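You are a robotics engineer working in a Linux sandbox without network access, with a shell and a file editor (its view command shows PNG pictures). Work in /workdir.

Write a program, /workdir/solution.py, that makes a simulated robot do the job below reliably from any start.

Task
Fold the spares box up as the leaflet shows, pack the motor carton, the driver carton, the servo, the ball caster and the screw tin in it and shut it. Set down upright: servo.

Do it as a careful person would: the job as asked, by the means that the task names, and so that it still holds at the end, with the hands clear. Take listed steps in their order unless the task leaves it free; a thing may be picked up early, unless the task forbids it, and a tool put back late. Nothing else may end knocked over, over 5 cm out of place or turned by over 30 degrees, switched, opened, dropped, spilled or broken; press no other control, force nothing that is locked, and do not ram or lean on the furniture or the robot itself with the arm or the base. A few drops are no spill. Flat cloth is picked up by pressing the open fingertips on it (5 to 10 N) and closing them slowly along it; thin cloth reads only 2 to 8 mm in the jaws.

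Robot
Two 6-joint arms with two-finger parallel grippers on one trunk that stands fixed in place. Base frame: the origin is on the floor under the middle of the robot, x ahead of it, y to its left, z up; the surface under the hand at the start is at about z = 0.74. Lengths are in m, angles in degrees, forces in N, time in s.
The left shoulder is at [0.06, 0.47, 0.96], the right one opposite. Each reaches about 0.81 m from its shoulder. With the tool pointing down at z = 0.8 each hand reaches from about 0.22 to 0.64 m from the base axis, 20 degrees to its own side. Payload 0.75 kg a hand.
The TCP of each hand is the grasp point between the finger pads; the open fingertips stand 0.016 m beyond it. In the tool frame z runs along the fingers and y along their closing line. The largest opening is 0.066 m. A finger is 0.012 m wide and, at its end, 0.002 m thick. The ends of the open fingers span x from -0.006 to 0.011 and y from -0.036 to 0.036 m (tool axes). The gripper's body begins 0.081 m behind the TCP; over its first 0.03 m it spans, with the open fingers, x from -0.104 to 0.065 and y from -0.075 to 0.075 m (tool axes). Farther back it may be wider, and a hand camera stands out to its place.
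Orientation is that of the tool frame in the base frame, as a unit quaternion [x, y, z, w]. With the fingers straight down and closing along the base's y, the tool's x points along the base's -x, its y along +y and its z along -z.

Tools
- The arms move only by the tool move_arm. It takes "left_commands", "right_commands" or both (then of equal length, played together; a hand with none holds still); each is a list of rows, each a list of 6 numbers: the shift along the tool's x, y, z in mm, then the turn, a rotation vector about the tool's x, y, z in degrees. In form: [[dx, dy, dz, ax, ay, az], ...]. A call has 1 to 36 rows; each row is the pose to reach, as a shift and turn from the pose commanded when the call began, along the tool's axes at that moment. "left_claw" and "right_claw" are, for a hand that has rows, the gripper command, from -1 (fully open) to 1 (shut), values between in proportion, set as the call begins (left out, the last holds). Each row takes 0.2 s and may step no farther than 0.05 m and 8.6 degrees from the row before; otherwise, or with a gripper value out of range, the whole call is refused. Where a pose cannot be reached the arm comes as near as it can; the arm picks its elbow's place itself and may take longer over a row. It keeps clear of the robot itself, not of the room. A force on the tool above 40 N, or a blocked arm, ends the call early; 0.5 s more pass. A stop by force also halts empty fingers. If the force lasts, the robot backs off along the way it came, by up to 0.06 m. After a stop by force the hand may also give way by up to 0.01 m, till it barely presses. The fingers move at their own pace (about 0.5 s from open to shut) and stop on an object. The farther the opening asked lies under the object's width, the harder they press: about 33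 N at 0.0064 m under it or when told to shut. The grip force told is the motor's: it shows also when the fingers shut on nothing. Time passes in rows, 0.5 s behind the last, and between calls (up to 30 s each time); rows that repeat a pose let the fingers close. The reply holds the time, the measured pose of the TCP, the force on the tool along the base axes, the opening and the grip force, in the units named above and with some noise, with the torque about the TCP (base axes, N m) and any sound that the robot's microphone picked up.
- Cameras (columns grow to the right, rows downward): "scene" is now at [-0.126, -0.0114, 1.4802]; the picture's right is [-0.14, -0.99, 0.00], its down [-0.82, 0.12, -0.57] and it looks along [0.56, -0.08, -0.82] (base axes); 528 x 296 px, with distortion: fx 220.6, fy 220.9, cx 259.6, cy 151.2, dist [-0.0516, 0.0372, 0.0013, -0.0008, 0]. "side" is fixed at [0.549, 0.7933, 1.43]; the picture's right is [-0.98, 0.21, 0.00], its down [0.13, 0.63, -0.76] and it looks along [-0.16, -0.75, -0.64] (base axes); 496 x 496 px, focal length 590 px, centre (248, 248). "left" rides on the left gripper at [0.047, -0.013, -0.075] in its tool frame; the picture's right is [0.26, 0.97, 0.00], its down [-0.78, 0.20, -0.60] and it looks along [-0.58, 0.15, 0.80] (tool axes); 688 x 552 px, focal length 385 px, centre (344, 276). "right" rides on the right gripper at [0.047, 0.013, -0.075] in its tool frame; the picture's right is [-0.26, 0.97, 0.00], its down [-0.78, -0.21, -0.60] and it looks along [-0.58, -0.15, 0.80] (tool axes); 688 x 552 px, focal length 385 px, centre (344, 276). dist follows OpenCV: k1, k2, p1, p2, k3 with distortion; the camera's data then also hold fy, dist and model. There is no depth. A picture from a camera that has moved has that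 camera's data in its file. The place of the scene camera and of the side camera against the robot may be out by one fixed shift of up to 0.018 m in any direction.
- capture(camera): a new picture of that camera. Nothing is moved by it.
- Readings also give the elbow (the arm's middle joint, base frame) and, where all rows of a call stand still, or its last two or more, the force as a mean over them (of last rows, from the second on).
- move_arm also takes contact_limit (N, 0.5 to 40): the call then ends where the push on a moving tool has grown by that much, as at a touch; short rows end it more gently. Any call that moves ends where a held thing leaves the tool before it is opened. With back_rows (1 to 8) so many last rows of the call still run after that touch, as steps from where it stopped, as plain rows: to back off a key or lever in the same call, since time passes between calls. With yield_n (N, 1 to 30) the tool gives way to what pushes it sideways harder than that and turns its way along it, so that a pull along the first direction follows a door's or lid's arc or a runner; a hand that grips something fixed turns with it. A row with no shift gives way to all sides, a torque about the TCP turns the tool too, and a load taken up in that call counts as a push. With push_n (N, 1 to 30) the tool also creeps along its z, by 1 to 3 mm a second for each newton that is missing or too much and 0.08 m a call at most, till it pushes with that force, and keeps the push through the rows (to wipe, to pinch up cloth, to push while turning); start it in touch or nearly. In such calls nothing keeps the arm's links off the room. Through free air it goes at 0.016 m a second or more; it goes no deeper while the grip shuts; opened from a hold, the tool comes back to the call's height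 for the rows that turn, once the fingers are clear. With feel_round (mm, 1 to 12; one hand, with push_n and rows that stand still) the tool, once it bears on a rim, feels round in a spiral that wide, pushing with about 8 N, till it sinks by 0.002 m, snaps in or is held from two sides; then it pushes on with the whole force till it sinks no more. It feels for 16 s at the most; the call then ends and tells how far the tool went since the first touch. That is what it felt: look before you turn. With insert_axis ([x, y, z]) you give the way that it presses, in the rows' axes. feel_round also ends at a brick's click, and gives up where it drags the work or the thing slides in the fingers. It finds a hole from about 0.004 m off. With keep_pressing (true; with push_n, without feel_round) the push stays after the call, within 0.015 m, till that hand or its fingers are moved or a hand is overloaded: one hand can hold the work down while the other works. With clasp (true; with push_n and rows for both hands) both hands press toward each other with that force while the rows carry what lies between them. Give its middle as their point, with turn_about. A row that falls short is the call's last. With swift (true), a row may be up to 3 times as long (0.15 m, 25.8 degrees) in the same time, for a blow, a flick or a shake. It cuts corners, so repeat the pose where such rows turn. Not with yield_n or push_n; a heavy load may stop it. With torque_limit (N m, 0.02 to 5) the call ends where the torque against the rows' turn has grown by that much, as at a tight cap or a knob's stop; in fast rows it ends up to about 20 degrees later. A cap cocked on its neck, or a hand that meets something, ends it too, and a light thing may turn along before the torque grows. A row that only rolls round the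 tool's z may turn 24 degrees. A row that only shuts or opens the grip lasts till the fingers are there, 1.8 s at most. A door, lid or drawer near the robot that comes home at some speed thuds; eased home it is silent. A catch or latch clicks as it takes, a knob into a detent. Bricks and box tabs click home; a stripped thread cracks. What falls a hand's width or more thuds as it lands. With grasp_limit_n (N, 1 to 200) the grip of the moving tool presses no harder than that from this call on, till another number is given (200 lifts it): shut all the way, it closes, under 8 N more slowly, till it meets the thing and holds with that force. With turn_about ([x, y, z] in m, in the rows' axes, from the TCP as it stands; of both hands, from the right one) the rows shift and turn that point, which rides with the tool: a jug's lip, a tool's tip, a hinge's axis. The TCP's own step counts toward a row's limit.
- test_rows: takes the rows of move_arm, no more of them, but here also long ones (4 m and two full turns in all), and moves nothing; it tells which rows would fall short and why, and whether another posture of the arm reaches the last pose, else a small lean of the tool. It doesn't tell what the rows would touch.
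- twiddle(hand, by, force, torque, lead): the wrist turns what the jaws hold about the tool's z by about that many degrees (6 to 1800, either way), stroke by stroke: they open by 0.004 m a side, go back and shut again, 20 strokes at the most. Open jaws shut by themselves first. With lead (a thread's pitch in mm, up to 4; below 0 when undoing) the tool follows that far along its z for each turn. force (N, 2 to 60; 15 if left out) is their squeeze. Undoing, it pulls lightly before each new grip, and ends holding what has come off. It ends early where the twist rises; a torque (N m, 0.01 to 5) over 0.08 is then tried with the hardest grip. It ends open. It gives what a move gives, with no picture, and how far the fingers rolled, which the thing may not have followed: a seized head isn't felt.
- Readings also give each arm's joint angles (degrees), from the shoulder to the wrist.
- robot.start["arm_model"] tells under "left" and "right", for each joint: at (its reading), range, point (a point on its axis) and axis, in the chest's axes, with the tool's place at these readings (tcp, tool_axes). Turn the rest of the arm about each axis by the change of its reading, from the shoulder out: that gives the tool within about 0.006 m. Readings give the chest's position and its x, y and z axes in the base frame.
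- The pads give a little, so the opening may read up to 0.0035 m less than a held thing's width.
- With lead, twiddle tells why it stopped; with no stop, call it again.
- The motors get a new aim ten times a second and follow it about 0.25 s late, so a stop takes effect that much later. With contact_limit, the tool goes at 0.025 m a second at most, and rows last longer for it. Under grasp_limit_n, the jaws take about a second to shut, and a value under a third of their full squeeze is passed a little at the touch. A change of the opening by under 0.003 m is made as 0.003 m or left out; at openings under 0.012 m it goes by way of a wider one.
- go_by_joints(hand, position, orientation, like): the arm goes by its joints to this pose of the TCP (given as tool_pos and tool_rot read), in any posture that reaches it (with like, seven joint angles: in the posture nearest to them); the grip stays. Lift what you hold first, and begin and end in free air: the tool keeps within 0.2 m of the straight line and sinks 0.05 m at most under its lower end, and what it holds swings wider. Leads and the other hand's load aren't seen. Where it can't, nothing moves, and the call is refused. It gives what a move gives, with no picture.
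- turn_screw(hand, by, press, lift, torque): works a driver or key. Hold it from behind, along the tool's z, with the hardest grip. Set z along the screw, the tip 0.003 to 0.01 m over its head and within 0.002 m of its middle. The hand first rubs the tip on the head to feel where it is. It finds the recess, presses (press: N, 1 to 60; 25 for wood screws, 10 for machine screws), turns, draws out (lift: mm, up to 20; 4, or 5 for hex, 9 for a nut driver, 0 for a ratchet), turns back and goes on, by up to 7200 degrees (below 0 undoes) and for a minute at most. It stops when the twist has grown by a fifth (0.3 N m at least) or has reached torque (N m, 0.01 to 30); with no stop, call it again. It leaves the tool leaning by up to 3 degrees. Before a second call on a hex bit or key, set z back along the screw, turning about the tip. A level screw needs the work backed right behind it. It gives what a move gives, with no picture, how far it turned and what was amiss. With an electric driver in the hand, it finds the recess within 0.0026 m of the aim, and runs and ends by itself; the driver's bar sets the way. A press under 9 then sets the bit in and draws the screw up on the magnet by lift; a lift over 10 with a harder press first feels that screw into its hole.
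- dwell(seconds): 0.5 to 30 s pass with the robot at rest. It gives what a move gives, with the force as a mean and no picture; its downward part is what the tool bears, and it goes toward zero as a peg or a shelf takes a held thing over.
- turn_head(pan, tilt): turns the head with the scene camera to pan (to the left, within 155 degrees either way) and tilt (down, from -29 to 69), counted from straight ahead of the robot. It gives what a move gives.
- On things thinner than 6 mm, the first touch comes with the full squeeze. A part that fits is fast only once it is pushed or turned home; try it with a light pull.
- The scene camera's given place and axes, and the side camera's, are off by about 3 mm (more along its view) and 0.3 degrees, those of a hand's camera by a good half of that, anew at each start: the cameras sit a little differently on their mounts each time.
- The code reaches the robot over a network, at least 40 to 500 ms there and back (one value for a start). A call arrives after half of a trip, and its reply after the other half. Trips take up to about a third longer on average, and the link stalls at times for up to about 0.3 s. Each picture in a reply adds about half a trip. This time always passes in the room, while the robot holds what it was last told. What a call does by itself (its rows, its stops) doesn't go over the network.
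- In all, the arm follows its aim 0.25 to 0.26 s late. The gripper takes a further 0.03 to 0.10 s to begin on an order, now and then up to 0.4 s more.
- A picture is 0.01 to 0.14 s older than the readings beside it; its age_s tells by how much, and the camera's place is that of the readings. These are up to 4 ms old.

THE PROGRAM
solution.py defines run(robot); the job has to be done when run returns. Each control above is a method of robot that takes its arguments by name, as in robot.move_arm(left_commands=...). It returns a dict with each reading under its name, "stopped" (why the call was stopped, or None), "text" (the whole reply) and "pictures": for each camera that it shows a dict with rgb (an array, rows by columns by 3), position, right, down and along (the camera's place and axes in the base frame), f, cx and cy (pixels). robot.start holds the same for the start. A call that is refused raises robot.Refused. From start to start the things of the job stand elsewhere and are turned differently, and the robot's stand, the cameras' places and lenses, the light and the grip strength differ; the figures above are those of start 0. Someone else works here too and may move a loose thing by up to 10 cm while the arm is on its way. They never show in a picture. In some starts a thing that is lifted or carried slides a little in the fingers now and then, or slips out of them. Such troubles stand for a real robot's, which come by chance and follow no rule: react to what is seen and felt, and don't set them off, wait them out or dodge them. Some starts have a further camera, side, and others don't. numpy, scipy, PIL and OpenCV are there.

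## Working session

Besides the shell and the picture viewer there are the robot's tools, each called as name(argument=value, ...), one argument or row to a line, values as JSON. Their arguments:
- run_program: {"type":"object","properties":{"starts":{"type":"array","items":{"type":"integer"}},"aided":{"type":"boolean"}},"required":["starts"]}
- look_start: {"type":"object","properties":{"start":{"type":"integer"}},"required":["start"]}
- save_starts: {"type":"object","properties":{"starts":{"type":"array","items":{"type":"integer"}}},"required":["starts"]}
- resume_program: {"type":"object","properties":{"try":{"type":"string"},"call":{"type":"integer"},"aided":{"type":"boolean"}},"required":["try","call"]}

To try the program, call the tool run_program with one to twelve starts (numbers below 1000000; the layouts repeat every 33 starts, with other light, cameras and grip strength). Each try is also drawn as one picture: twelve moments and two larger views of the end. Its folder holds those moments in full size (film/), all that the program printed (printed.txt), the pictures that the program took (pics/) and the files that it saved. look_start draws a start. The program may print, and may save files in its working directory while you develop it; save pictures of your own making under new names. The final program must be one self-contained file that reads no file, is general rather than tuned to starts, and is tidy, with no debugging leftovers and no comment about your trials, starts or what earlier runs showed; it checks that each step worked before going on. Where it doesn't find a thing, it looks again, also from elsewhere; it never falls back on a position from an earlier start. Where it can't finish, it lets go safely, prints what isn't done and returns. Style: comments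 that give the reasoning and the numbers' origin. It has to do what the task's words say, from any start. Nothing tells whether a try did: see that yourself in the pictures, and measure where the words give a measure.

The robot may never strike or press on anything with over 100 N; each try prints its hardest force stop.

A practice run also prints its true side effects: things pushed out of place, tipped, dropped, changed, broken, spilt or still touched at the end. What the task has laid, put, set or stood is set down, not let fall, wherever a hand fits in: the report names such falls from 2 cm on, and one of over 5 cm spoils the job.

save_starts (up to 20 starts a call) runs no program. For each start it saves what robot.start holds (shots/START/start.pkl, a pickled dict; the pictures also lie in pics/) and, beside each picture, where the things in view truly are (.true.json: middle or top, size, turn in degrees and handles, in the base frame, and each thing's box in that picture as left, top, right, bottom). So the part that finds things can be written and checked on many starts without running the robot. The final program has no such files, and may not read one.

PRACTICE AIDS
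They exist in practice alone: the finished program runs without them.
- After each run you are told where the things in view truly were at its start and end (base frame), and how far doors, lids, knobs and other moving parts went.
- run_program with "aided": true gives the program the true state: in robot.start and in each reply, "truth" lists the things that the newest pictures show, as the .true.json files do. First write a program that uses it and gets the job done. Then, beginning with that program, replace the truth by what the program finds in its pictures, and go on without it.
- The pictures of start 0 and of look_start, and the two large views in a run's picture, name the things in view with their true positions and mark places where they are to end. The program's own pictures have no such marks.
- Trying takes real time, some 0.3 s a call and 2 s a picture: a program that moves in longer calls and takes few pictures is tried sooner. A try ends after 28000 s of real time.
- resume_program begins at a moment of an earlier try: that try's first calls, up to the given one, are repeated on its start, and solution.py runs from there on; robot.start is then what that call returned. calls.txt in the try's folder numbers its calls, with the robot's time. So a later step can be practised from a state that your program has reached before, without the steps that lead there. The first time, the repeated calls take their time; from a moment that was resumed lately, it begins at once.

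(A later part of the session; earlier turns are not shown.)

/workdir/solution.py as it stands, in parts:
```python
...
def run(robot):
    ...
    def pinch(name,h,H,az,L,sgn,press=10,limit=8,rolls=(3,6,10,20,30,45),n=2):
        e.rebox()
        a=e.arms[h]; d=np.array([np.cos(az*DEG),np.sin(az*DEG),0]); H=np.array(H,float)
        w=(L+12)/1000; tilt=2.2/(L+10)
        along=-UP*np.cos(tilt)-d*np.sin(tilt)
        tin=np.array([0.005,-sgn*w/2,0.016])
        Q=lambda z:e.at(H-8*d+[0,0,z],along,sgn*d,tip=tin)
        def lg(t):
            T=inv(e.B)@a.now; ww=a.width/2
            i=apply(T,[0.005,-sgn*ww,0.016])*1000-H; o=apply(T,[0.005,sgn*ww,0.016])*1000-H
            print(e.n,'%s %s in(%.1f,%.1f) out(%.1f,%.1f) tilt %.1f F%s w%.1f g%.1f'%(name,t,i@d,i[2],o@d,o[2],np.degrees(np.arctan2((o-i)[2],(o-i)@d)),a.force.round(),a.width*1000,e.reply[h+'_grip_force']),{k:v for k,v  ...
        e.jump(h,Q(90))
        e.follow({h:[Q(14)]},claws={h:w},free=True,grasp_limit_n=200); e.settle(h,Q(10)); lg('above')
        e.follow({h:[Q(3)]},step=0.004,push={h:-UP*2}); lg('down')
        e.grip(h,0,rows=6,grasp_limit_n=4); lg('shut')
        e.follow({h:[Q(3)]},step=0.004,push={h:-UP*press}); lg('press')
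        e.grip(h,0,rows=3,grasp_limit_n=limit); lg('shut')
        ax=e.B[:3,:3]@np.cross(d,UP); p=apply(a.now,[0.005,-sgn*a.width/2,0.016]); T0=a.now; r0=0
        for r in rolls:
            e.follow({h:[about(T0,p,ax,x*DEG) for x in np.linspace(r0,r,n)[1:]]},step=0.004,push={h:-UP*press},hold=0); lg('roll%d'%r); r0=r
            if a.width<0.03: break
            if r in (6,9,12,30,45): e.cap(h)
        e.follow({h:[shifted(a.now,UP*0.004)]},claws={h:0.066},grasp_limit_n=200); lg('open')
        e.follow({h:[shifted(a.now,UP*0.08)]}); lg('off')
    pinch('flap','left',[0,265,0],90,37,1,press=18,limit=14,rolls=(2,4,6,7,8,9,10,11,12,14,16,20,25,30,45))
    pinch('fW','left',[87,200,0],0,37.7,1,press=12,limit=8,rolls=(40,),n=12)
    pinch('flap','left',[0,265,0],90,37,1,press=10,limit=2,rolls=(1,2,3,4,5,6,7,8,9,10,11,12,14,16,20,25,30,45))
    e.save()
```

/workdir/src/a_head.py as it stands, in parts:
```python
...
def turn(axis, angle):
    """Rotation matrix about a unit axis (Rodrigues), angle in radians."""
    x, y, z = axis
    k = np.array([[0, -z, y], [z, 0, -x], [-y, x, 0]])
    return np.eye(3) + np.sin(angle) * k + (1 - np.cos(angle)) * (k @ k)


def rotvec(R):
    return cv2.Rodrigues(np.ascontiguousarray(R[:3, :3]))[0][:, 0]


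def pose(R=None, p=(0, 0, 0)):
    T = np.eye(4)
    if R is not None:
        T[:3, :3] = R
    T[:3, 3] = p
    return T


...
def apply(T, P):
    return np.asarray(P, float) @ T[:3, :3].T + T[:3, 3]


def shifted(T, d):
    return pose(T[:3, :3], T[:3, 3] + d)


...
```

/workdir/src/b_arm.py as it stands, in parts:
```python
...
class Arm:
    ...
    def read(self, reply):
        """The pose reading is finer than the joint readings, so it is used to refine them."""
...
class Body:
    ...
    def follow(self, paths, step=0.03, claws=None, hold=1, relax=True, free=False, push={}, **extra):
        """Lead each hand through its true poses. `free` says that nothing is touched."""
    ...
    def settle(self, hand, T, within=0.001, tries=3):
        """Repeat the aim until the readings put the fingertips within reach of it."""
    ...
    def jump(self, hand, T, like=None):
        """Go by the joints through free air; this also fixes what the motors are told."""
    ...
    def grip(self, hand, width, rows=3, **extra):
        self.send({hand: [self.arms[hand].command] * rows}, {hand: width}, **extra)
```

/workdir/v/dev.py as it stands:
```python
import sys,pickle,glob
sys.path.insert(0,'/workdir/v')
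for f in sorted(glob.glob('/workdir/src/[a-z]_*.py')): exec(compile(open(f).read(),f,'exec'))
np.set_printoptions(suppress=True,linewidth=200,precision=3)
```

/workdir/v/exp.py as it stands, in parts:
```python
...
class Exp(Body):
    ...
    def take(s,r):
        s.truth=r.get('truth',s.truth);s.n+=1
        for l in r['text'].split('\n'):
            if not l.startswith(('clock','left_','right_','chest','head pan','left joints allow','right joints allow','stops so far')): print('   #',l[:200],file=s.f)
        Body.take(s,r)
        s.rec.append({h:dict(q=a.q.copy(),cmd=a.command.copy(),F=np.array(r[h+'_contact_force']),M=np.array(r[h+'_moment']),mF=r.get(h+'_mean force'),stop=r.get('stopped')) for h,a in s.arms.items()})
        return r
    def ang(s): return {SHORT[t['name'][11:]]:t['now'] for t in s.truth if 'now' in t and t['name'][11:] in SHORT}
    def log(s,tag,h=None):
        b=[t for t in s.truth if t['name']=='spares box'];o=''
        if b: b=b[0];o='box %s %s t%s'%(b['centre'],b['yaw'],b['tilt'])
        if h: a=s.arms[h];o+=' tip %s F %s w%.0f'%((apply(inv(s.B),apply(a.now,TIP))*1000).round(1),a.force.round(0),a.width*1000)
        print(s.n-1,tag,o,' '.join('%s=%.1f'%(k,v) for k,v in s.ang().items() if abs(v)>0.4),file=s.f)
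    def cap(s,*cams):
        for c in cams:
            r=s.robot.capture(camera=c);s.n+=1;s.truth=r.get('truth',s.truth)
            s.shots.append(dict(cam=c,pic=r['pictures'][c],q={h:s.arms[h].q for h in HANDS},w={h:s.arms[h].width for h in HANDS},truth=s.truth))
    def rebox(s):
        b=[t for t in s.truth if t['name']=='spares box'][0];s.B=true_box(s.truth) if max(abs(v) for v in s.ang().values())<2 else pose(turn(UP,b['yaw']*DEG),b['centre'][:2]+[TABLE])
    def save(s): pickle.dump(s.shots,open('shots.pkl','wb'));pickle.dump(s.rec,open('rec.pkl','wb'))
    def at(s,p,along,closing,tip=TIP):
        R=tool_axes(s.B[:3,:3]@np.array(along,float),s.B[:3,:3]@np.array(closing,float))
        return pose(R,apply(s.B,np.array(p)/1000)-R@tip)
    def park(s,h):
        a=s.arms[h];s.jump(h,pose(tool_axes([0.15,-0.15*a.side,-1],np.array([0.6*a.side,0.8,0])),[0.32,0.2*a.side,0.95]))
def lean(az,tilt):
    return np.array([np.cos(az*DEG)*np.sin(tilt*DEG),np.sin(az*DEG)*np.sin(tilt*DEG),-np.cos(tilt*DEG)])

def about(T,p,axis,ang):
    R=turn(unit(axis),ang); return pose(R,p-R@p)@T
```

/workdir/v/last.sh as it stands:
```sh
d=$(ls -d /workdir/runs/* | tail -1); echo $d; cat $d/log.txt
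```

```bash
cd /workdir; python3 - <<'E'
s=open('solution.py').read()
i=s.index("    pinch('flap'")
s=s[:i]+"""    pinch('flap','left',[0,265,0],90,37,1,press=20,limit=5,rolls=(4,8,12,16,20,25,30,40,50),n=3)
    pinch('fW','left',[87,200,0],0,37.7,1,press=18,limit=7,rolls=(4,8,12,16,20,25,30,40,50),n=3)
    e.save()
"""
s=s.replace("push={h:-UP*2}); lg('down')","push={h:-UP*4}); lg('down')").replace("grasp_limit_n=4); lg('shut')","grasp_limit_n=limit); lg('shut')").replace("tilt=2.2/","tilt=1.8/")
open('solution.py','w').write(s)
E
```

```text
(no output)
```

run_program(
  starts=[15],
  aided=true,
)

```text
start 15: the program ran to its end; ended at 52 s after 28 calls; force stops 0; side effects: none; picture: runs/015_start15/film.png
truly, at the start (base frame, m): spares box middle [0.398, 0.004, 0.741], turned 11.0 degrees; motor carton middle [0.591, -0.226, 0.755], turned -20.0 degrees; spares box inside top [0.398, 0.006, 0.743], turned 11.0 degrees; driver carton middle [0.447, -0.222, 0.749], turned -128.0 degrees; servo middle [0.388, -0.228, 0.755], turned -94.0 degrees; ball caster middle [0.555, -0.151, 0.751], turned -4.0 degrees; screw tin middle [0.309, -0.207, 0.75], turned -152.0 degrees; spares box back wall middle [0.38, 0.102, 0.741], turned to -0.0 degrees (shut 90.0, open 0.0); spares box left side middle [0.286, -0.017, 0.741], turned to 0.0 degrees (shut 90.0, open 0.0); spares box left back ear middle [0.268, 0.08, 0.741], turned to 0.0 degrees (shut 90.0, open 0.0); spares box front wall middle [0.417, -0.093, 0.741], turned to -0.0 degrees (shut 90.0, open 0.0); spares box right side middle [0.511, 0.026, 0.741], turned to 0.0 degrees (shut 90.0, open 0.0); spares box left front ear middle [0.305, -0.117, 0.741], turned to -0.0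 degrees (shut 90.0, open 0.0); spares box lid middle [0.363, 0.194, 0.741], turned to 0.0 degrees (shut 90.0, open 0.0); spares box right back ear middle [0.492, 0.123, 0.741], turned to 0.0 degrees (shut 90.0, open 0.0); spares box wall top middle [0.422, -0.119, 0.741], turned to -0.0 degrees (shut 90.0, open 0.0)
truly, at the end (base frame, m): spares box middle [0.395, -0.004, 0.742], turned 12.0 degrees; motor carton middle [0.591, -0.226, 0.755], turned -20.0 degrees; spares box inside top [0.394, -0.003, 0.743], turned 12.0 degrees; driver carton middle [0.447, -0.222, 0.749], turned -128.0 degrees; servo middle [0.388, -0.228, 0.755], turned -94.0 degrees; ball caster middle [0.555, -0.151, 0.751], turned -4.0 degrees; screw tin middle [0.309, -0.207, 0.75], turned -152.0 degrees; spares box right lid wing middle [0.455, 0.209, 0.742], turned to 1.3 degrees (shut 90.0, open 0.0); spares box right back ear middle [0.485, 0.116, 0.742], turned to 0.1 degrees (shut 90.0, open 0.0); spares box lid middle [0.354, 0.185, 0.741], turned to 0.1 degrees (shut 90.0, open 0.0); spares box back wall middle [0.374, 0.093, 0.742], turned to -0.1 degrees (shut 90.0, open 0.0); spares box lid flap middle [0.335, 0.272, 0.742], turned to 1.3 degrees (shut 90.0, open 0.0); spares box right side middle [0.506, 0.02, 0.742], turned to 0.1 degrees (shut 90.0, open 0.0); spares box left front ear middle [0.304, -0.128, 0.742], turned to 0.0 degrees (shut 90.0, open 0.0); leaflet middle [0.665, 0.099, 0.873], turned -88.0 degrees; spares box left lid wing middle [0.252, 0.166, 0.742], turned to 0.6 degrees (shut 90.0, open 0.0)
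truly, parts that move: spares box back wall turns from 90 (shut) to 0 (open) degrees: -0 at the start, -0.2 to -0 on the way, -0.1 at the end; spares box left side turns from 90 (shut) to 0 (open) degrees: 0 at the start, 0 to 0 on the way, 0 at the end; spares box left back ear turns from 90 (shut) to 0 (open) degrees: 0 at the start, 0 to 0 on the way, -0 at the end; spares box front wall turns from 90 (shut) to 0 (open) degrees: -0 at the start, -0 to -0 on the way, -0 at the end; spares box right side turns from 90 (shut) to 0 (open) degrees: 0 at the start, 0 to 0.1 on the way, 0.1 at the end; spares box left front ear turns from 90 (shut) to 0 (open) degrees: -0 at the start, -0 to -0 on the way, 0 at the end; spares box lid turns from 90 (shut) to 0 (open) degrees: 0 at the start, 0 to 0.2 on the way, 0.1 at the end; spares box right back ear turns from 90 (shut) to 0 (open) degrees: 0 at the start, 0 to 0.1 on the way, 0.1 at the end
```

```bash
cd /workdir; sh v/last.sh
```

```text
/workdir/runs/015_start15
4 start box [0.398, 0.004, 0.741] 11.0 t0 
9 flap above in(-8.3,10.1) out(40.6,8.0) tilt -2.4 F[-4.  2. -3.] w49.0 g0.1 {}
10 flap down in(-7.9,3.2) out(40.9,1.4) tilt -2.1 F[-4.  3. 12.] w48.8 g0.0 {}
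11 flap shut in(-6.7,3.0) out(37.7,1.3) tilt -2.1 F[-4.  3. 11.] w44.4 g4.4 {}
12 flap press in(-6.6,2.6) out(37.7,0.9) tilt -2.3 F[ 8. -6. 23.] w44.4 g4.7 {}
13 flap shut in(-6.5,2.6) out(37.8,0.9) tilt -2.3 F[ 7. -7. 23.] w44.4 g4.8 {}
14 flap roll4 in(-6.7,2.9) out(37.7,4.2) tilt 1.7 F[-6.  4. 21.] w44.4 g4.5 {'flap': 2.7}
15 flap roll8 in(-2.6,2.9) out(26.5,5.6) tilt 5.4 F[-4.  0. 18.] w29.2 g1.8 {'flap': 1.5}
16 flap open in(-19.5,3.9) out(46.0,10.1) tilt 5.4 F[ 1.  0. -2.] w65.8 g0.1 {'flap': 1.4, 'nW': 0.3}
17 flap off in(-19.8,83.0) out(45.7,89.1) tilt 5.4 F[ 2. -2. -3.] w65.8 g0.1 {'flap': 1.4, 'nW': 0.3}
20 fW above in(-7.3,9.8) out(42.3,8.2) tilt -1.9 F[-3.  2. -1.] w49.7 g0.1 {'flap': 1.4, 'nW': 0.3}
21 fW down in(-8.2,3.0) out(41.7,1.2) tilt -2.1 F[-5.  3. 12.] w49.9 g0.7 {'flap': 1.4, 'nW': 0.3}
22 fW shut in(-6.9,3.1) out(38.9,1.3) tilt -2.2 F[-5.  3. 13.] w45.8 g4.0 {'fW': 0.3, 'flap': 1.4, 'nW': 0.3}
23 fW press in(-6.8,2.8) out(38.6,1.0) tilt -2.4 F[-8.  2. 21.] w45.5 g7.1 {'flap': 1.4, 'nW': 0.3}
24 fW shut in(-6.9,2.9) out(38.6,1.0) tilt -2.4 F[-8.  3. 20.] w45.5 g6.8 {'flap': 1.4, 'nW': 0.3}
25 fW roll4 in(-6.7,2.8) out(38.6,4.0) tilt 1.6 F[13. -7. 27.] w45.3 g6.7 {'fW': 5.0, 'flap': 1.4, 'nW': 0.3}
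26 fW roll8 in(-6.8,2.5) out(35.4,6.4) tilt 5.2 F[ 5. -7. 30.] w42.3 g2.1 {'fW': 1.3, 'flap': 1.4, 'nW': 0.3}
27 fW roll12 in(-5.6,2.5) out(16.5,5.8) tilt 8.4 F[ 1. -4. 30.] w22.3 g1.3 {'fW': 1.3, 'flap': 1.4, 'nW': 0.4}
28 fW open in(-25.9,3.8) out(39.3,13.6) tilt 8.5 F[ 5. -3. -0.] w66.0 g0.1 {'fW': 1.3, 'flap': 1.3, 'nW': 0.6}
29 fW off in(-26.4,81.2) out(38.9,90.7) tilt 8.3 F[ 7. -6.  0.] w66.0 g0.2 {'fW': 1.3, 'flap': 1.3, 'nW': 0.6}
```

```bash
cd /workdir; cat >> v/exp.py <<'E'
def A(e): return ' '.join('%s=%.1f'%(k,v) for k,v in e.ang().items() if abs(v)>0.4)
def pinch(e,name,h,H,az,L,sgn,press=18,limit=12,rolls=(10,),n=5):
    a=e.arms[h]; d=np.array([np.cos(az*DEG),np.sin(az*DEG),0]); H=np.array(H,float)
    w=(L+12)/1000; tilt=2.2/(L+10)
    along=-UP*np.cos(tilt)-d*np.sin(tilt)
    tin=np.array([0.005,-sgn*w/2,0.016])
    Q=lambda z:e.at(H-8*d+[0,0,z],along,sgn*d,tip=tin)
    def lg(t):
        T=inv(e.B)@a.now; ww=a.width/2
        i=apply(T,[0.005,-sgn*ww,0.016])*1000-H; o=apply(T,[0.005,sgn*ww,0.016])*1000-H
        print(e.n-1,'%s %s in(%.1f,%.1f) out(%.1f,%.1f) tilt %.1f F%s w%.1f g%.1f'%(name,t,i@d,i[2],o@d,o[2],np.degrees(np.arctan2((o-i)[2],(o-i)@d)),a.force.round(),a.width*1000,e.reply[h+'_grip_force']),A(e),file=e.f)
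    e.jump(h,Q(90))
    e.follow({h:[Q(14)]},claws={h:w},free=True,grasp_limit_n=200); e.settle(h,Q(10))
    e.follow({h:[Q(3)]},step=0.004,push={h:-UP*4}); lg('down')
    e.grip(h,0,rows=6,grasp_limit_n=5); lg('shut')
    e.follow({h:[Q(3)]},step=0.004,push={h:-UP*press})
    e.grip(h,0,rows=3,grasp_limit_n=limit); lg('shut')
    ax=e.B[:3,:3]@np.cross(d,UP); p=apply(a.now,[0.005,-sgn*a.width/2,0.016]); T0=a.now; r0=0
    for r in rolls:
        e.follow({h:[about(T0,p,ax,x*DEG) for x in np.linspace(r0,r,n)[1:]]},step=0.004,push={h:-UP*press},hold=0); lg('roll%d'%r); r0=r
    return lg
E
cat > solution.py <<'E'
import sys; sys.path.insert(0,'/workdir/v')
from exp import *
def run(robot):
    e=Exp(robot); e.park('left'); e.park('right'); e.take(robot.turn_head(pan=-10,tilt=68)); e.cap('scene'); e.log('start')
    lg=pinch(e,'nS','left',[-91.5,30,0],180,46,-1,rolls=(4,8,10),n=3)
    e.cap('scene','side')
    h='right'; Q=lambda u,v,z:e.at([u,v,z],lean(80,45),[1,0,0])
    e.follow({h:[Q(-125,-150,60),Q(-125,-145,8)]},claws={h:0},free=True); e.settle(h,Q(-122,-140,5)); e.log('at',h); e.cap('right')
    e.follow({h:[Q(-122,-138,2.5),Q(-122,-124,2.5)]},step=0.004); e.log('under',h); e.cap('right')
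    for t in (10,20,30,45,60,75,90,110):
        r=48
        e.follow({h:[Q(-122,-73.5-r*np.cos(t*DEG),2+r*np.sin(t*DEG))]},step=0.006); e.log('ear%d'%t,h)
    e.cap('side','right')
    e.follow({h:[Q(-122,-140,70)]}); e.log('off',h); lg('pin')
    e.follow({'left':[shifted(e.arms['left'].now,UP*0.08)]},claws={'left':0.066},grasp_limit_n=200); e.log('off'); e.take(robot.dwell(seconds=20)); e.log('later');e.cap('side')
    e.save()
E
```

```text
(no output)
```

run_program(
  starts=[15],
  aided=true,
)

```text
start 15: the program ran to its end; ended at 81 s after 39 calls; force stops 0; side effects: none; picture: runs/016_start15/film.png
truly, at the start (base frame, m): spares box middle [0.398, 0.004, 0.741], turned 11.0 degrees; motor carton middle [0.591, -0.226, 0.755], turned -20.0 degrees; spares box inside top [0.398, 0.006, 0.743], turned 11.0 degrees; driver carton middle [0.447, -0.222, 0.749], turned -128.0 degrees; servo middle [0.388, -0.228, 0.755], turned -94.0 degrees; ball caster middle [0.555, -0.151, 0.751], turned -4.0 degrees; screw tin middle [0.309, -0.207, 0.75], turned -152.0 degrees; spares box back wall middle [0.38, 0.102, 0.741], turned to -0.0 degrees (shut 90.0, open 0.0); spares box left side middle [0.286, -0.017, 0.741], turned to 0.0 degrees (shut 90.0, open 0.0); spares box left back ear middle [0.268, 0.08, 0.741], turned to 0.0 degrees (shut 90.0, open 0.0); spares box front wall middle [0.417, -0.093, 0.741], turned to -0.0 degrees (shut 90.0, open 0.0); spares box right side middle [0.511, 0.026, 0.741], turned to 0.0 degrees (shut 90.0, open 0.0); spares box left front ear middle [0.305, -0.117, 0.741], turned to -0.0 degrees (shut 90.0, open 0.0); spares box lid middle [0.363, 0.194, 0.741], turned to 0.0 degrees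 (shut 90.0, open 0.0); spares box right back ear middle [0.492, 0.123, 0.741], turned to 0.0 degrees (shut 90.0, open 0.0); spares box wall top middle [0.422, -0.119, 0.741], turned to -0.0 degrees (shut 90.0, open 0.0)
truly, at the end (base frame, m): spares box middle [0.4, 0.006, 0.741], turned 10.0 degrees; motor carton middle [0.591, -0.226, 0.755], turned -20.0 degrees; spares box inside top [0.399, 0.008, 0.743], turned 10.0 degrees; driver carton middle [0.447, -0.222, 0.749], turned -128.0 degrees; servo middle [0.388, -0.228, 0.755], turned -94.0 degrees; ball caster middle [0.555, -0.151, 0.751], turned -4.0 degrees; screw tin middle [0.314, -0.204, 0.75], turned -153.0 degrees; spares box left front ear middle [0.306, -0.114, 0.742], turned to 0.3 degrees (shut 90.0, open 0.0); spares box left side middle [0.287, -0.014, 0.742], turned to 0.3 degrees (shut 90.0, open 0.0); spares box left back ear middle [0.27, 0.083, 0.742], turned to 0.4 degrees (shut 90.0, open 0.0); spares box inner wall middle [0.427, -0.142, 0.742], turned to -0.0 degrees (shut 90.0, open 0.0); spares box wall top middle [0.422, -0.117, 0.742], turned to 0.0 degrees (shut 90.0, open 0.0); spares box back wall middle [0.382, 0.104, 0.742], turned to 0.0 degrees (shut 90.0, open 0.0); spares box front wall middle [0.417, -0.092, 0.742], turned to 0.3 degrees (shut 90.0, open 0.0); red plug middle [0.281, -0.33, 0.746], turned -90.0 degrees; spares box left lid wing middle [0.262, 0.181, 0.742], turned to 0.1 degrees (shut 90.0, open 0.0)
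truly, parts that move: spares box back wall turns from 90 (shut) to 0 (open) degrees: -0 at the start, -0 to 0.2 on the way, 0 at the end; spares box left side turns from 90 (shut) to 0 (open) degrees: 0 at the start, 0 to 4.4 on the way, 0.3 at the end; spares box left back ear turns from 90 (shut) to 0 (open) degrees: 0 at the start, 0 to 0.4 on the way, 0.4 at the end; spares box front wall turns from 90 (shut) to 0 (open) degrees: -0 at the start, -0 to 0.3 on the way, 0.3 at the end; spares box right side turns from 90 (shut) to 0 (open) degrees: 0 at the start, 0 to 0 on the way, 0 at the end; spares box left front ear turns from 90 (shut) to 0 (open) degrees: -0 at the start, -0.1 to 0.3 on the way, 0.3 at the end; spares box lid turns from 90 (shut) to 0 (open) degrees: 0 at the start, -0.1 to 0 on the way, -0.1 at the end; spares box right back ear turns from 90 (shut) to 0 (open) degrees: 0 at the start, 0 to 0 on the way, 0 at the end
```

```bash
cd /workdir; sh v/last.sh
```

```text
/workdir/runs/016_start15
4 start box [0.398, 0.004, 0.741] 11.0 t0 
10 nS down in(-6.8,3.0) out(50.8,1.0) tilt -2.0 F[-3.  6. 15.] w57.7 g0.1 
11 nS shut in(-6.0,3.0) out(45.6,0.9) tilt -2.3 F[ 0.  0. 14.] w51.7 g6.6 
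13 nS shut in(-5.9,2.8) out(45.7,0.8) tilt -2.2 F[-1.  6. 21.] w51.7 g12.5 
14 nS roll4 in(-6.0,3.2) out(45.5,4.4) tilt 1.4 F[-5.  8. 18.] w51.5 g12.0 nS=4.4
15 nS roll8 in(-5.2,3.1) out(39.5,7.0) tilt 5.0 F[-5.  7. 20.] w44.9 g0.0 nS=0.6
16 nS roll10 in(-2.5,3.0) out(25.0,6.2) tilt 6.6 F[-4.  8. 18.] w27.6 g0.3 nS=0.6
22 at box [0.384, 0.005, 0.741] 11.0 t0 tip [-117.8 -137.    12.3] F [-0.  2.  9.] w0 nS=0.6
24 under box [0.384, 0.005, 0.741] 11.0 t0 tip [-115.9 -125.4    6.8] F [ 3. -5.  6.] w0 
26 ear10 box [0.384, 0.005, 0.741] 10.0 t0 tip [-120.5 -122.7    8.6] F [ 0. -2. -1.] w0 
27 ear20 box [0.384, 0.005, 0.741] 10.0 t0 tip [-122.9 -119.4   16.2] F [-1. -1. -4.] w0 
28 ear30 box [0.384, 0.005, 0.741] 10.0 t0 tip [-121.3 -116.2   23.8] F [ 3.  1. -5.] w0 
29 ear45 box [0.384, 0.005, 0.741] 10.0 t0 tip [-121.8 -108.    34.4] F [-1. -1. -2.] w0 
30 ear60 box [0.383, 0.005, 0.741] 10.0 t0 tip [-121.7  -97.9   42.8] F [-1.  1. -0.] w0 
31 ear75 box [0.383, 0.005, 0.741] 10.0 t0 tip [-121.7  -86.5   47.4] F [-1.  0. -2.] w0 
32 ear90 box [0.383, 0.005, 0.741] 10.0 t0 tip [-122.   -74.3   48.4] F [-1.  0. -1.] w0 
33 ear110 box [0.383, 0.005, 0.741] 10.0 t0 tip [-120.7  -57.9   46. ] F [ 0.  0. -0.] w0 
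36 off box [0.383, 0.005, 0.741] 10.0 t0 tip [-121.2 -139.2   67.8] F [ 7.  4. -5.] w0 
36 nS pin in(8.3,3.1) out(8.3,3.1) tilt 0.0 F[ 4.  0. 19.] w0.0 g25.6 
37 off box [0.4, 0.006, 0.741] 10.0 t0 
38 later box [0.4, 0.006, 0.741] 10.0 t0 
```

```bash
cd /workdir; cat > solution.py <<'E'
import sys; sys.path.insert(0,'/workdir/v')
from exp import *
def run(robot):
    e=Exp(robot); e.park('left'); e.park('right'); e.take(robot.turn_head(pan=20,tilt=62)); e.cap('scene'); e.log('start')
    for u,rolls,lim in ((-114,(4,8,12,16,20,25,30,35,40,45,50),8),(114,(4,8,12,16,20,25,30,35,40,45,50),12)):
        lg=pinch(e,'ear','left',[u,73.5,0],90,52.7,1,rolls=rolls,n=4,limit=lim)
        e.cap('left')
        e.follow({'left':[shifted(e.arms['left'].now,UP*0.003)]},claws={'left':0.066},grasp_limit_n=200); lg('open')
        e.follow({'left':[shifted(e.arms['left'].now,UP*0.08)]}); lg('off'); e.take(robot.dwell(seconds=10)); lg('later');e.cap('scene');e.rebox()
    e.save()
E
sed -i "s/lg('roll%d'%r); r0=r/lg('roll%d'%r); r0=r\n        if a.width<0.6*w: break/" v/exp.py
```

```text
(no output)
```

run_program(
  starts=[15],
  aided=true,
)

```text
start 15: the program crashed; ended at 37 s after 21 calls; force stops 0; side effects: spares left side is still touched; spares left back ear is still touched; picture: runs/017_start15/film.png
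truly, at the start (base frame, m): spares box middle [0.398, 0.004, 0.741], turned 11.0 degrees; motor carton middle [0.591, -0.226, 0.755], turned -20.0 degrees; spares box inside top [0.398, 0.006, 0.743], turned 11.0 degrees; driver carton middle [0.447, -0.222, 0.749], turned -128.0 degrees; servo middle [0.388, -0.228, 0.755], turned -94.0 degrees; ball caster middle [0.555, -0.151, 0.751], turned -4.0 degrees; screw tin middle [0.309, -0.207, 0.75], turned -152.0 degrees; spares box back wall middle [0.38, 0.102, 0.741], turned to -0.0 degrees (shut 90.0, open 0.0); spares box left side middle [0.286, -0.017, 0.741], turned to 0.0 degrees (shut 90.0, open 0.0); spares box left back ear middle [0.268, 0.08, 0.741], turned to 0.0 degrees (shut 90.0, open 0.0); spares box front wall middle [0.417, -0.093, 0.741], turned to -0.0 degrees (shut 90.0, open 0.0); spares box right side middle [0.511, 0.026, 0.741], turned to 0.0 degrees (shut 90.0, open 0.0); spares box left front ear middle [0.305, -0.117, 0.741], turned to -0.0 degrees (shut 90.0, open 0.0); spares box lid middle [0.363, 0.194, 0.741], turned to 0.0 degrees (shut 90.0, open 0.0); spares box right back ear middle [0.492, 0.123, 0.741], turned to 0.0 degrees (shut 90.0, open 0.0); spares box wall top middle [0.422, -0.119, 0.741], turned to -0.0 degrees (shut 90.0, open 0.0)
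truly, at the end (base frame, m): spares box middle [0.399, 0.005, 0.742], turned 11.0 degrees; motor carton middle [0.591, -0.226, 0.755], turned -20.0 degrees; spares box inside top [0.398, 0.006, 0.743], turned 11.0 degrees; driver carton middle [0.447, -0.222, 0.749], turned -128.0 degrees; servo middle [0.388, -0.228, 0.755], turned -94.0 degrees; ball caster middle [0.555, -0.151, 0.751], turned -4.0 degrees; screw tin middle [0.309, -0.207, 0.75], turned -152.0 degrees; spares box left back ear middle [0.27, 0.073, 0.76], turned to 46.0 degrees (shut 90.0, open 0.0); spares box left side middle [0.287, -0.016, 0.741], turned to -0.0 degrees (shut 90.0, open 0.0); spares box back wall middle [0.38, 0.102, 0.741], turned to 0.2 degrees (shut 90.0, open 0.0); spares box left lid wing middle [0.26, 0.178, 0.742], turned to 0.0 degrees (shut 90.0, open 0.0); spares box lid middle [0.363, 0.195, 0.742], turned to -0.0 degrees (shut 90.0, open 0.0); spares box left front ear middle [0.305, -0.116, 0.742], turned to 0.0 degrees (shut 90.0, open 0.0); spares box front wall middle [0.417, -0.093, 0.742], turned to -0.0 degrees (shut 90.0, open 0.0); spares box right back ear middle [0.493, 0.123, 0.742], turned to 0.0 degrees (shut 90.0, open 0.0); spares box wall top middle [0.422, -0.118, 0.742], turned to -0.0 degrees (shut 90.0, open 0.0)
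truly, parts that move: spares box back wall turns from 90 (shut) to 0 (open) degrees: -0 at the start, -0 to 0.2 on the way, 0.2 at the end; spares box left side turns from 90 (shut) to 0 (open) degrees: 0 at the start, -0.1 to 0 on the way, -0 at the end; spares box left back ear turns from 90 (shut) to 0 (open) degrees: 0 at the start, 0 to 46 on the way, 46 at the end; spares box front wall turns from 90 (shut) to 0 (open) degrees: -0 at the start, -0 to -0 on the way, -0 at the end; spares box right side turns from 90 (shut) to 0 (open) degrees: 0 at the start, 0 to 0 on the way, 0 at the end; spares box left front ear turns from 90 (shut) to 0 (open) degrees: -0 at the start, -0 to -0 on the way, 0 at the end; spares box lid turns from 90 (shut) to 0 (open) degrees: 0 at the start, 0 to 0 on the way, -0 at the end; spares box right back ear turns from 90 (shut) to 0 (open) degrees: 0 at the start, 0 to 0 on the way, 0 at the end
Traceback (most recent call last):
  File "solution.py", line 6, in run
    lg=pinch(e,'ear','left',[u,73.5,0],90,52.7,1,rolls=rolls,n=4,limit=lim)
  File "/workdir/v/exp.py", line 60, in pinch
    e.follow({h:[about(T0,p,ax,x*DEG) for x in np.linspace(r0,r,n)[1:]]},step=0.004,push={h:-UP*press},hold=0); lg('roll%d'%r); r0=r
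    ~~~~~~~~^^^^^^^^^^^^^^^^^^^^^^^^^^^^^^^^^^^^^^^^^^^^^^^^^^^^^^^^^^^^^^^^^^^^^^^^^^^^^^^^^^^^^^^^^^^^^^^^^^
  File "/workdir/src/b_arm.py", line 231, in follow
    commands[h] = arm.commands(line(arm.now, poses, step), hold, relax and h not in push, push.get(h))
                  ~~~~~~~~~~~~^^^^^^^^^^^^^^^^^^^^^^^^^^^^^^^^^^^^^^^^^^^^^^^^^^^^^^^^^^^^^^^^^^^^^^^^
  File "/workdir/src/b_arm.py", line 139, in commands
    raise GiveUp(f"the {self.hand} arm cannot reach {T[:3, 3].round(3)}")
dev.GiveUp: the left arm cannot reach [0.277 0.06  0.775]
```

```bash
cd /workdir; sh v/last.sh
```

```text
/workdir/runs/017_start15
4 start box [0.398, 0.004, 0.741] 11.0 t0 
9 ear down in(-9.1,3.1) out(56.3,0.6) tilt -2.2 F[-5.  8. 10.] w65.5 g0.0 
10 ear shut in(-8.8,3.1) out(52.1,0.8) tilt -2.2 F[-5. 10.  9.] w61.0 g4.7 
12 ear shut in(-8.4,2.9) out(52.2,0.2) tilt -2.5 F[  6. -14.  20.] w60.7 g9.2 
13 ear roll4 in(-7.9,2.9) out(52.6,4.2) tilt 1.2 F[-3.  8. 19.] w60.5 g8.3 nBE=4.5
14 ear roll8 in(-7.8,2.8) out(52.2,8.2) tilt 5.1 F[-5.  9. 20.] w60.3 g7.8 nBE=9.1
15 ear roll12 in(-7.9,2.9) out(51.3,12.5) tilt 9.1 F[-5. 13. 20.] w60.0 g6.6 nBE=13.8
16 ear roll16 in(-7.9,3.1) out(50.3,16.8) tilt 13.3 F[-6. 14. 22.] w59.8 g5.4 nBE=18.6
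17 ear roll20 in(-7.7,3.3) out(48.7,20.8) tilt 17.2 F[-8. 14. 23.] w59.1 g9.2 nBE=23.3
18 ear roll25 in(-7.7,3.4) out(46.7,25.4) tilt 22.0 F[-6. 17. 24.] w58.7 g7.8 nBE=28.8
19 ear roll30 in(-7.7,3.5) out(44.2,29.9) tilt 27.0 F[-7. 18. 24.] w58.2 g6.0 nBE=34.6
20 ear roll35 in(-8.2,3.7) out(40.5,34.3) tilt 32.1 F[-7. 18. 25.] w57.5 g8.4 nBE=40.6
21 ear roll40 in(-8.0,3.7) out(37.4,37.8) tilt 36.8 F[-11.  24.  26.] w56.8 g5.8 nBE=46.0
```

```bash
cd /workdir; cat > solution.py <<'E'
import sys; sys.path.insert(0,'/workdir/v')
from exp import *
def run(robot):
    e=Exp(robot); e.park('left'); e.park('right'); e.take(robot.turn_head(pan=20,tilt=62)); e.cap('scene'); e.log('start')
    h='left';a=e.arms[h]
    lg=pinch(e,'ear','left',[-114,73.5,0],90,52.7,1,rolls=(8,20,40),n=8,limit=8)
    e.follow({h:[shifted(a.now,UP*0.003)]},claws={'left':0.066},grasp_limit_n=200); lg('open')
    e.follow({h:[shifted(a.now,UP*0.08)]}); lg('off'); e.take(robot.dwell(seconds=10)); lg('later');e.cap('scene','side');e.rebox()
    # pin with the right hand, push the ear over with the left
    P=lambda u,v,z:e.at([u,v,z],lean(70,30),[1,0,0])
    e.follow({'right':[P(-112,0,60),P(-112,0,10)]},claws={'right':0},free=True); e.follow({'right':[P(-112,0,3)]},push={'right':-UP*8}); e.log('pin','right')
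    Q=lambda u,v,z:e.at([u,v,z],lean(-80,40),[1,0,0])
    e.follow({h:[Q(-114,150,90),Q(-114,140,9)]},claws={h:0},free=True); e.log('at',h)
    e.follow({h:[Q(-114,115,7)]},step=0.006); e.log('under',h)
    for t in (60,90,120,150):
        r=40
        e.follow({h:[Q(-114,73.5+r*np.cos(x*DEG),2+r*np.sin(x*DEG)) for x in (t-30,t-15,t)]},step=0.008); e.log('ear%d'%t,h)
        T=a.now
        e.follow({h:[shifted(T,[0,0.01,0.05]),Q(-114,140,90)]}); e.log('off',h); e.take(robot.dwell(seconds=5)); e.log('later')
        e.follow({h:[Q(-114,130,12)]})
    e.cap('side','scene')
    e.save()
E
```

```text
(no output)
```

run_program(
  starts=[15],
  aided=true,
)

```text
start 15: the program crashed; ended at 52 s after 23 calls; force stops 3, the hardest at 41 N; side effects: none; picture: runs/018_start15/film.png
truly, at the start (base frame, m): spares box middle [0.398, 0.004, 0.741], turned 11.0 degrees; motor carton middle [0.591, -0.226, 0.755], turned -20.0 degrees; spares box inside top [0.398, 0.006, 0.743], turned 11.0 degrees; driver carton middle [0.447, -0.222, 0.749], turned -128.0 degrees; servo middle [0.388, -0.228, 0.755], turned -94.0 degrees; ball caster middle [0.555, -0.151, 0.751], turned -4.0 degrees; screw tin middle [0.309, -0.207, 0.75], turned -152.0 degrees; spares box back wall middle [0.38, 0.102, 0.741], turned to -0.0 degrees (shut 90.0, open 0.0); spares box left side middle [0.286, -0.017, 0.741], turned to 0.0 degrees (shut 90.0, open 0.0); spares box left back ear middle [0.268, 0.08, 0.741], turned to 0.0 degrees (shut 90.0, open 0.0); spares box front wall middle [0.417, -0.093, 0.741], turned to -0.0 degrees (shut 90.0, open 0.0); spares box right side middle [0.511, 0.026, 0.741], turned to 0.0 degrees (shut 90.0, open 0.0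); spares box left front ear middle [0.305, -0.117, 0.741], turned to -0.0 degrees (shut 90.0, open 0.0); spares box lid middle [0.363, 0.194, 0.741], turned to 0.0 degrees (shut 90.0, open 0.0); spares box right back ear middle [0.492, 0.123, 0.741], turned to 0.0 degrees (shut 90.0, open 0.0); spares box wall top middle [0.422, -0.119, 0.741], turned to -0.0 degrees (shut 90.0, open 0.0)
truly, at the end (base frame, m): spares box middle [0.399, 0.003, 0.742], turned 10.0 degrees; motor carton middle [0.591, -0.226, 0.755], turned -20.0 degrees; spares box inside top [0.399, 0.005, 0.743], turned 10.0 degrees; driver carton middle [0.447, -0.222, 0.749], turned -128.0 degrees; servo middle [0.388, -0.228, 0.755], turned -94.0 degrees; ball caster middle [0.555, -0.151, 0.751], turned -4.0 degrees; screw tin middle [0.309, -0.207, 0.75], turned -152.0 degrees; spares box left side middle [0.287, -0.017, 0.742], turned to -0.0 degrees (shut 90.0, open 0.0); spares box left back ear middle [0.269, 0.078, 0.749], turned to 17.8 degrees (shut 90.0, open 0.0); spares box left front ear middle [0.305, -0.118, 0.742], turned to 0.2 degrees (shut 90.0, open 0.0); spares box back wall middle [0.381, 0.101, 0.742], turned to 0.1 degrees (shut 90.0, open 0.0); spares box left lid wing middle [0.261, 0.177, 0.742], turned to 0.0 degrees (shut 90.0, open 0.0); spares box front wall middle [0.417, -0.095, 0.742], turned to 0.2 degrees (shut 90.0, open 0.0); spares box lid middle [0.364, 0.193, 0.742], turned to -0.1 degrees (shut 90.0, open 0.0); spares box wall top middle [0.422, -0.12, 0.742], turned to -0.0 degrees (shut 90.0, open 0.0); spares box inner wall middle [0.426, -0.145, 0.742], turned to -0.0 degrees (shut 90.0, open 0.0)
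truly, parts that move: spares box back wall turns from 90 (shut) to 0 (open) degrees: -0 at the start, -0 to 0.2 on the way, 0.1 at the end; spares box left side turns from 90 (shut) to 0 (open) degrees: 0 at the start, -0.1 to 0 on the way, -0 at the end; spares box left back ear turns from 90 (shut) to 0 (open) degrees: 0 at the start, 0 to 45.4 on the way, 17.8 at the end; spares box front wall turns from 90 (shut) to 0 (open) degrees: -0 at the start, -0 to 0.2 on the way, 0.2 at the end; spares box right side turns from 90 (shut) to 0 (open) degrees: 0 at the start, 0 to 0 on the way, 0 at the end; spares box left front ear turns from 90 (shut) to 0 (open) degrees: -0 at the start, -0 to 0.2 on the way, 0.2 at the end; spares box lid turns from 90 (shut) to 0 (open) degrees: 0 at the start, -0.1 to 0 on the way, -0.1 at the end; spares box right back ear turns from 90 (shut) to 0 (open) degrees: 0 at the start, 0 to 0.1 on the way, 0.1 at the end
stopped: stopped in row 1 (left hand): the force on the tool passed its limit at 41 N (the readings are from after the stop); the commanded pose is now the measured one
stopped: stopped in row 19 (right hand): the force on the tool passed its limit at 40 N (the readings are from after the stop) (hand on the other arm); the commanded pose is now the measured one
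stopped: stopped in row 3 (left hand): the force on the tool passed its limit at 40 N (the readings are from after the stop); the commanded pose is now the measured one
Traceback (most recent call last):
  File "solution.py", line 14, in run
    e.follow({h:[Q(-114,115,7)]},step=0.006); e.log('under',h)
    ~~~~~~~~^^^^^^^^^^^^^^^^^^^^^^^^^^^^^^^^
  File "/workdir/src/b_arm.py", line 231, in follow
    commands[h] = arm.commands(line(arm.now, poses, step), hold, relax and h not in push, push.get(h))
                  ~~~~~~~~~~~~^^^^^^^^^^^^^^^^^^^^^^^^^^^^^^^^^^^^^^^^^^^^^^^^^^^^^^^^^^^^^^^^^^^^^^^^
  File "/workdir/src/b_arm.py", line 139, in commands
    raise GiveUp(f"the {self.hand} arm cannot reach {T[:3, 3].round(3)}")
dev.GiveUp: the left arm cannot reach [0.266 0.102 0.767]
```

```bash
cd /workdir; sh v/last.sh
```

```text
/workdir/runs/018_start15
4 start box [0.398, 0.004, 0.741] 11.0 t0 
9 ear down in(-8.5,2.9) out(56.9,0.5) tilt -2.1 F[-2.  4. 11.] w65.5 g0.0 
10 ear shut in(-6.1,2.9) out(53.4,0.6) tilt -2.2 F[-3.  3. 13.] w59.6 g6.7 
12 ear shut in(-6.1,2.9) out(53.5,0.6) tilt -2.2 F[-1.  2. 19.] w59.6 g6.8 
13 ear roll8 in(-6.3,2.9) out(52.7,8.6) tilt 5.5 F[-4.  9. 20.] w59.3 g5.7 nBE=9.1
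14 ear roll20 in(-6.3,3.2) out(49.2,20.6) tilt 17.3 F[-4.  9. 24.] w58.2 g6.4 nBE=22.7
15 ear roll40 in(-6.5,3.8) out(38.0,37.6) tilt 37.2 F[-10.  24.  27.] w55.9 g6.3 nBE=45.4
   # stopped in row 1 (left hand): the force on the tool passed its limit at 41 N (the readings are from after the stop); the commanded pose is now the measured one
16 ear open in(-6.7,5.3) out(41.1,42.4) tilt 37.8 F[ 2. -6. -3.] w60.5 g0.1 nBE=17.8
17 ear off in(-10.4,92.1) out(38.3,128.0) tilt 36.4 F[ 3. -6. -0.] w60.5 g0.1 nBE=17.8
18 ear later in(-10.6,92.7) out(38.2,128.5) tilt 36.3 F[ 3. -5. -1.] w60.5 g0.2 nBE=17.8
   # right hand out of reach, approached as far as the arm can: row 19 (row 19: the arm would meet the other arm; short by 0.006 m and 0.0 degrees)
   # the left wrist leant on something, up to 12 N
   # stopped in row 19 (right hand): the force on the tool passed its limit at 40 N (the readings are from after the stop) (hand on the other arm); the commanded pose is now the measured one
22 pin box [0.399, 0.003, 0.742] 10.0 t0 tip [-91.9   1.2  41.4] F [ -4. -23.  27.] w0 nBE=17.8
   # stopped in row 3 (left hand): the force on the tool passed its limit at 40 N (the readings are from after the stop); the commanded pose is now the measured one
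23 at box [0.399, 0.003, 0.742] 10.0 t0 tip [-86.  119.3  80.7] F [-8. 17.  3.] w0 nBE=17.8
```

```bash
cd /workdir
cat >> v/exp.py <<'E'
def drag(e,h,p,target,yaw,closing=(1,0,0),ln=(0,0)):
    a=e.arms[h];e.rebox();P=lambda z:e.at([p[0],p[1],z],lean(*ln),closing)
    e.jump(h,P(80));e.follow({h:[P(12)]},claws={h:0.066},free=True,grasp_limit_n=200)
    e.follow({h:[P(3)]},step=0.004,push={h:-UP*5})
    B1=pose(turn(UP,yaw*DEG),[target[0],target[1],TABLE]);T=B1@inv(e.B)@P(3)
    e.follow({h:[T]},step=0.015,push={h:-UP*4},hold=2)
    e.follow({h:[shifted(a.now,UP*0.07)]});e.cap('scene');e.rebox();e.log('dragged')
E
cat > solution.py <<'E'
import sys; sys.path.insert(0,'/workdir/v')
from exp import *
def run(robot):
    e=Exp(robot); e.park('left'); e.park('right'); e.take(robot.turn_head(pan=35,tilt=58)); e.cap('scene'); e.log('start')
    h='left';a=e.arms[h]
    drag(e,h,(0,40),(0.42,0.2),0)
    lg=pinch(e,'ear','left',[-114,73.5,0],90,52.7,1,rolls=(8,20,44),n=8,limit=8,press=14)
    e.follow({h:[shifted(a.now,UP*0.006)]},claws={'left':0.066},grasp_limit_n=200); lg('open')
    e.follow({h:[shifted(a.now,UP*0.06)]}); lg('off'); e.cap('scene');e.rebox()
    Q=lambda z:e.at([-115.5,73.5+25,z],[0,0,-1],[1,0,0])
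    e.jump(h,Q(70)); e.follow({h:[Q(15)]},claws={h:0.056},free=True); e.settle(h,Q(4.5)); e.log('at',h)
    e.grip(h,0,rows=6,grasp_limit_n=200); e.log('shut',h); e.cap(h)
    T0=a.now;ax=e.B[:3,1];p=apply(e.B,[-0.0915,0,0.0015]);r0=0
    for r in (5,10,20,30,40,50,40,30,20):
        e.follow({h:[about(T0,p,ax,x*DEG) for x in np.linspace(r0,r,4)[1:]]},step=0.004,push={h:-UP*3}); r0=r
        e.log('roll%d M=%.2f tilt=%.1f'%(r,np.array(e.reply[h+'_moment'])@ax,rotvec(a.now@inv(T0))@ax/DEG),h)
        if r==50:e.cap(h,'side','scene')
    e.grip(h,0.06);e.follow({h:[shifted(a.now,-a.now[:3,2]*0.06)]});e.cap('scene','side');e.log('off')
    e.save()
E
```

```text
(no output)
```

run_program(
  starts=[15],
  aided=true,
)

```text
start 15: the program ran to its end; ended at 76 s after 48 calls; force stops 0; side effects: none; picture: runs/019_start15/film.png
truly, at the start (base frame, m): spares box middle [0.398, 0.004, 0.741], turned 11.0 degrees; motor carton middle [0.591, -0.226, 0.755], turned -20.0 degrees; spares box inside top [0.398, 0.006, 0.743], turned 11.0 degrees; driver carton middle [0.447, -0.222, 0.749], turned -128.0 degrees; servo middle [0.388, -0.228, 0.755], turned -94.0 degrees; ball caster middle [0.555, -0.151, 0.751], turned -4.0 degrees; screw tin middle [0.309, -0.207, 0.75], turned -152.0 degrees; spares box back wall middle [0.38, 0.102, 0.741], turned to -0.0 degrees (shut 90.0, open 0.0); spares box left side middle [0.286, -0.017, 0.741], turned to 0.0 degrees (shut 90.0, open 0.0); spares box left back ear middle [0.268, 0.08, 0.741], turned to 0.0 degrees (shut 90.0, open 0.0); spares box front wall middle [0.417, -0.093, 0.741], turned to -0.0 degrees (shut 90.0, open 0.0); spares box right side middle [0.511, 0.026, 0.741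], turned to 0.0 degrees (shut 90.0, open 0.0); spares box left front ear middle [0.305, -0.117, 0.741], turned to -0.0 degrees (shut 90.0, open 0.0); spares box lid middle [0.363, 0.194, 0.741], turned to 0.0 degrees (shut 90.0, open 0.0); spares box right back ear middle [0.492, 0.123, 0.741], turned to 0.0 degrees (shut 90.0, open 0.0); spares box wall top middle [0.422, -0.119, 0.741], turned to -0.0 degrees (shut 90.0, open 0.0)
truly, at the end (base frame, m): spares box middle [0.418, 0.168, 0.742], turned 4.0 degrees; motor carton middle [0.591, -0.226, 0.755], turned -20.0 degrees; spares box inside top [0.418, 0.169, 0.743], turned 4.0 degrees; driver carton middle [0.447, -0.222, 0.749], turned -128.0 degrees; servo middle [0.388, -0.228, 0.755], turned -94.0 degrees; ball caster middle [0.555, -0.151, 0.751], turned -4.0 degrees; screw tin middle [0.309, -0.207, 0.75], turned -152.0 degrees; spares box left back ear middle [0.301, 0.257, 0.755], turned to 15.5 degrees (shut 90.0, open 0.0); spares box left side middle [0.305, 0.16, 0.749], turned to 18.4 degrees (shut 90.0, open 0.0); spares box back wall middle [0.411, 0.267, 0.742], turned to -0.0 degrees (shut 90.0, open 0.0); spares box left lid wing middle [0.3, 0.356, 0.742], turned to 0.1 degrees (shut 90.0, open 0.0); spares box lid middle [0.404, 0.36, 0.742], turned to -0.0 degrees (shut 90.0, open 0.0); spares box left front ear middle [0.313, 0.058, 0.749], turned to 0.3 degrees (shut 90.0, open 0.0); spares box right back ear middle [0.524, 0.274, 0.742], turned to 0.8 degrees (shut 90.0, open 0.0); spares box lid flap middle [0.397, 0.45, 0.742], turned to 0.0 degrees (shut 90.0, open 0.0); spares box front wall middle [0.425, 0.069, 0.742], turned to 0.1 degrees (shut 90.0, open 0.0)
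truly, parts that move: spares box back wall turns from 90 (shut) to 0 (open) degrees: -0 at the start, -0.1 to 0.7 on the way, -0 at the end; spares box left side turns from 90 (shut) to 0 (open) degrees: 0 at the start, -0.1 to 50 on the way, 18.4 at the end; spares box left back ear turns from 90 (shut) to 0 (open) degrees: 0 at the start, 0 to 49.8 on the way, 15.5 at the end; spares box front wall turns from 90 (shut) to 0 (open) degrees: -0 at the start, -0 to 0.2 on the way, 0.1 at the end; spares box right side turns from 90 (shut) to 0 (open) degrees: 0 at the start, 0 to 0.4 on the way, 0.4 at the end; spares box left front ear turns from 90 (shut) to 0 (open) degrees: -0 at the start, -0 to 0.3 on the way, 0.3 at the end; spares box lid turns from 90 (shut) to 0 (open) degrees: 0 at the start, -0.1 to 0 on the way, -0 at the end; spares box right back ear turns from 90 (shut) to 0 (open) degrees: 0 at the start, 0 to 0.8 on the way, 0.8 at the end
```

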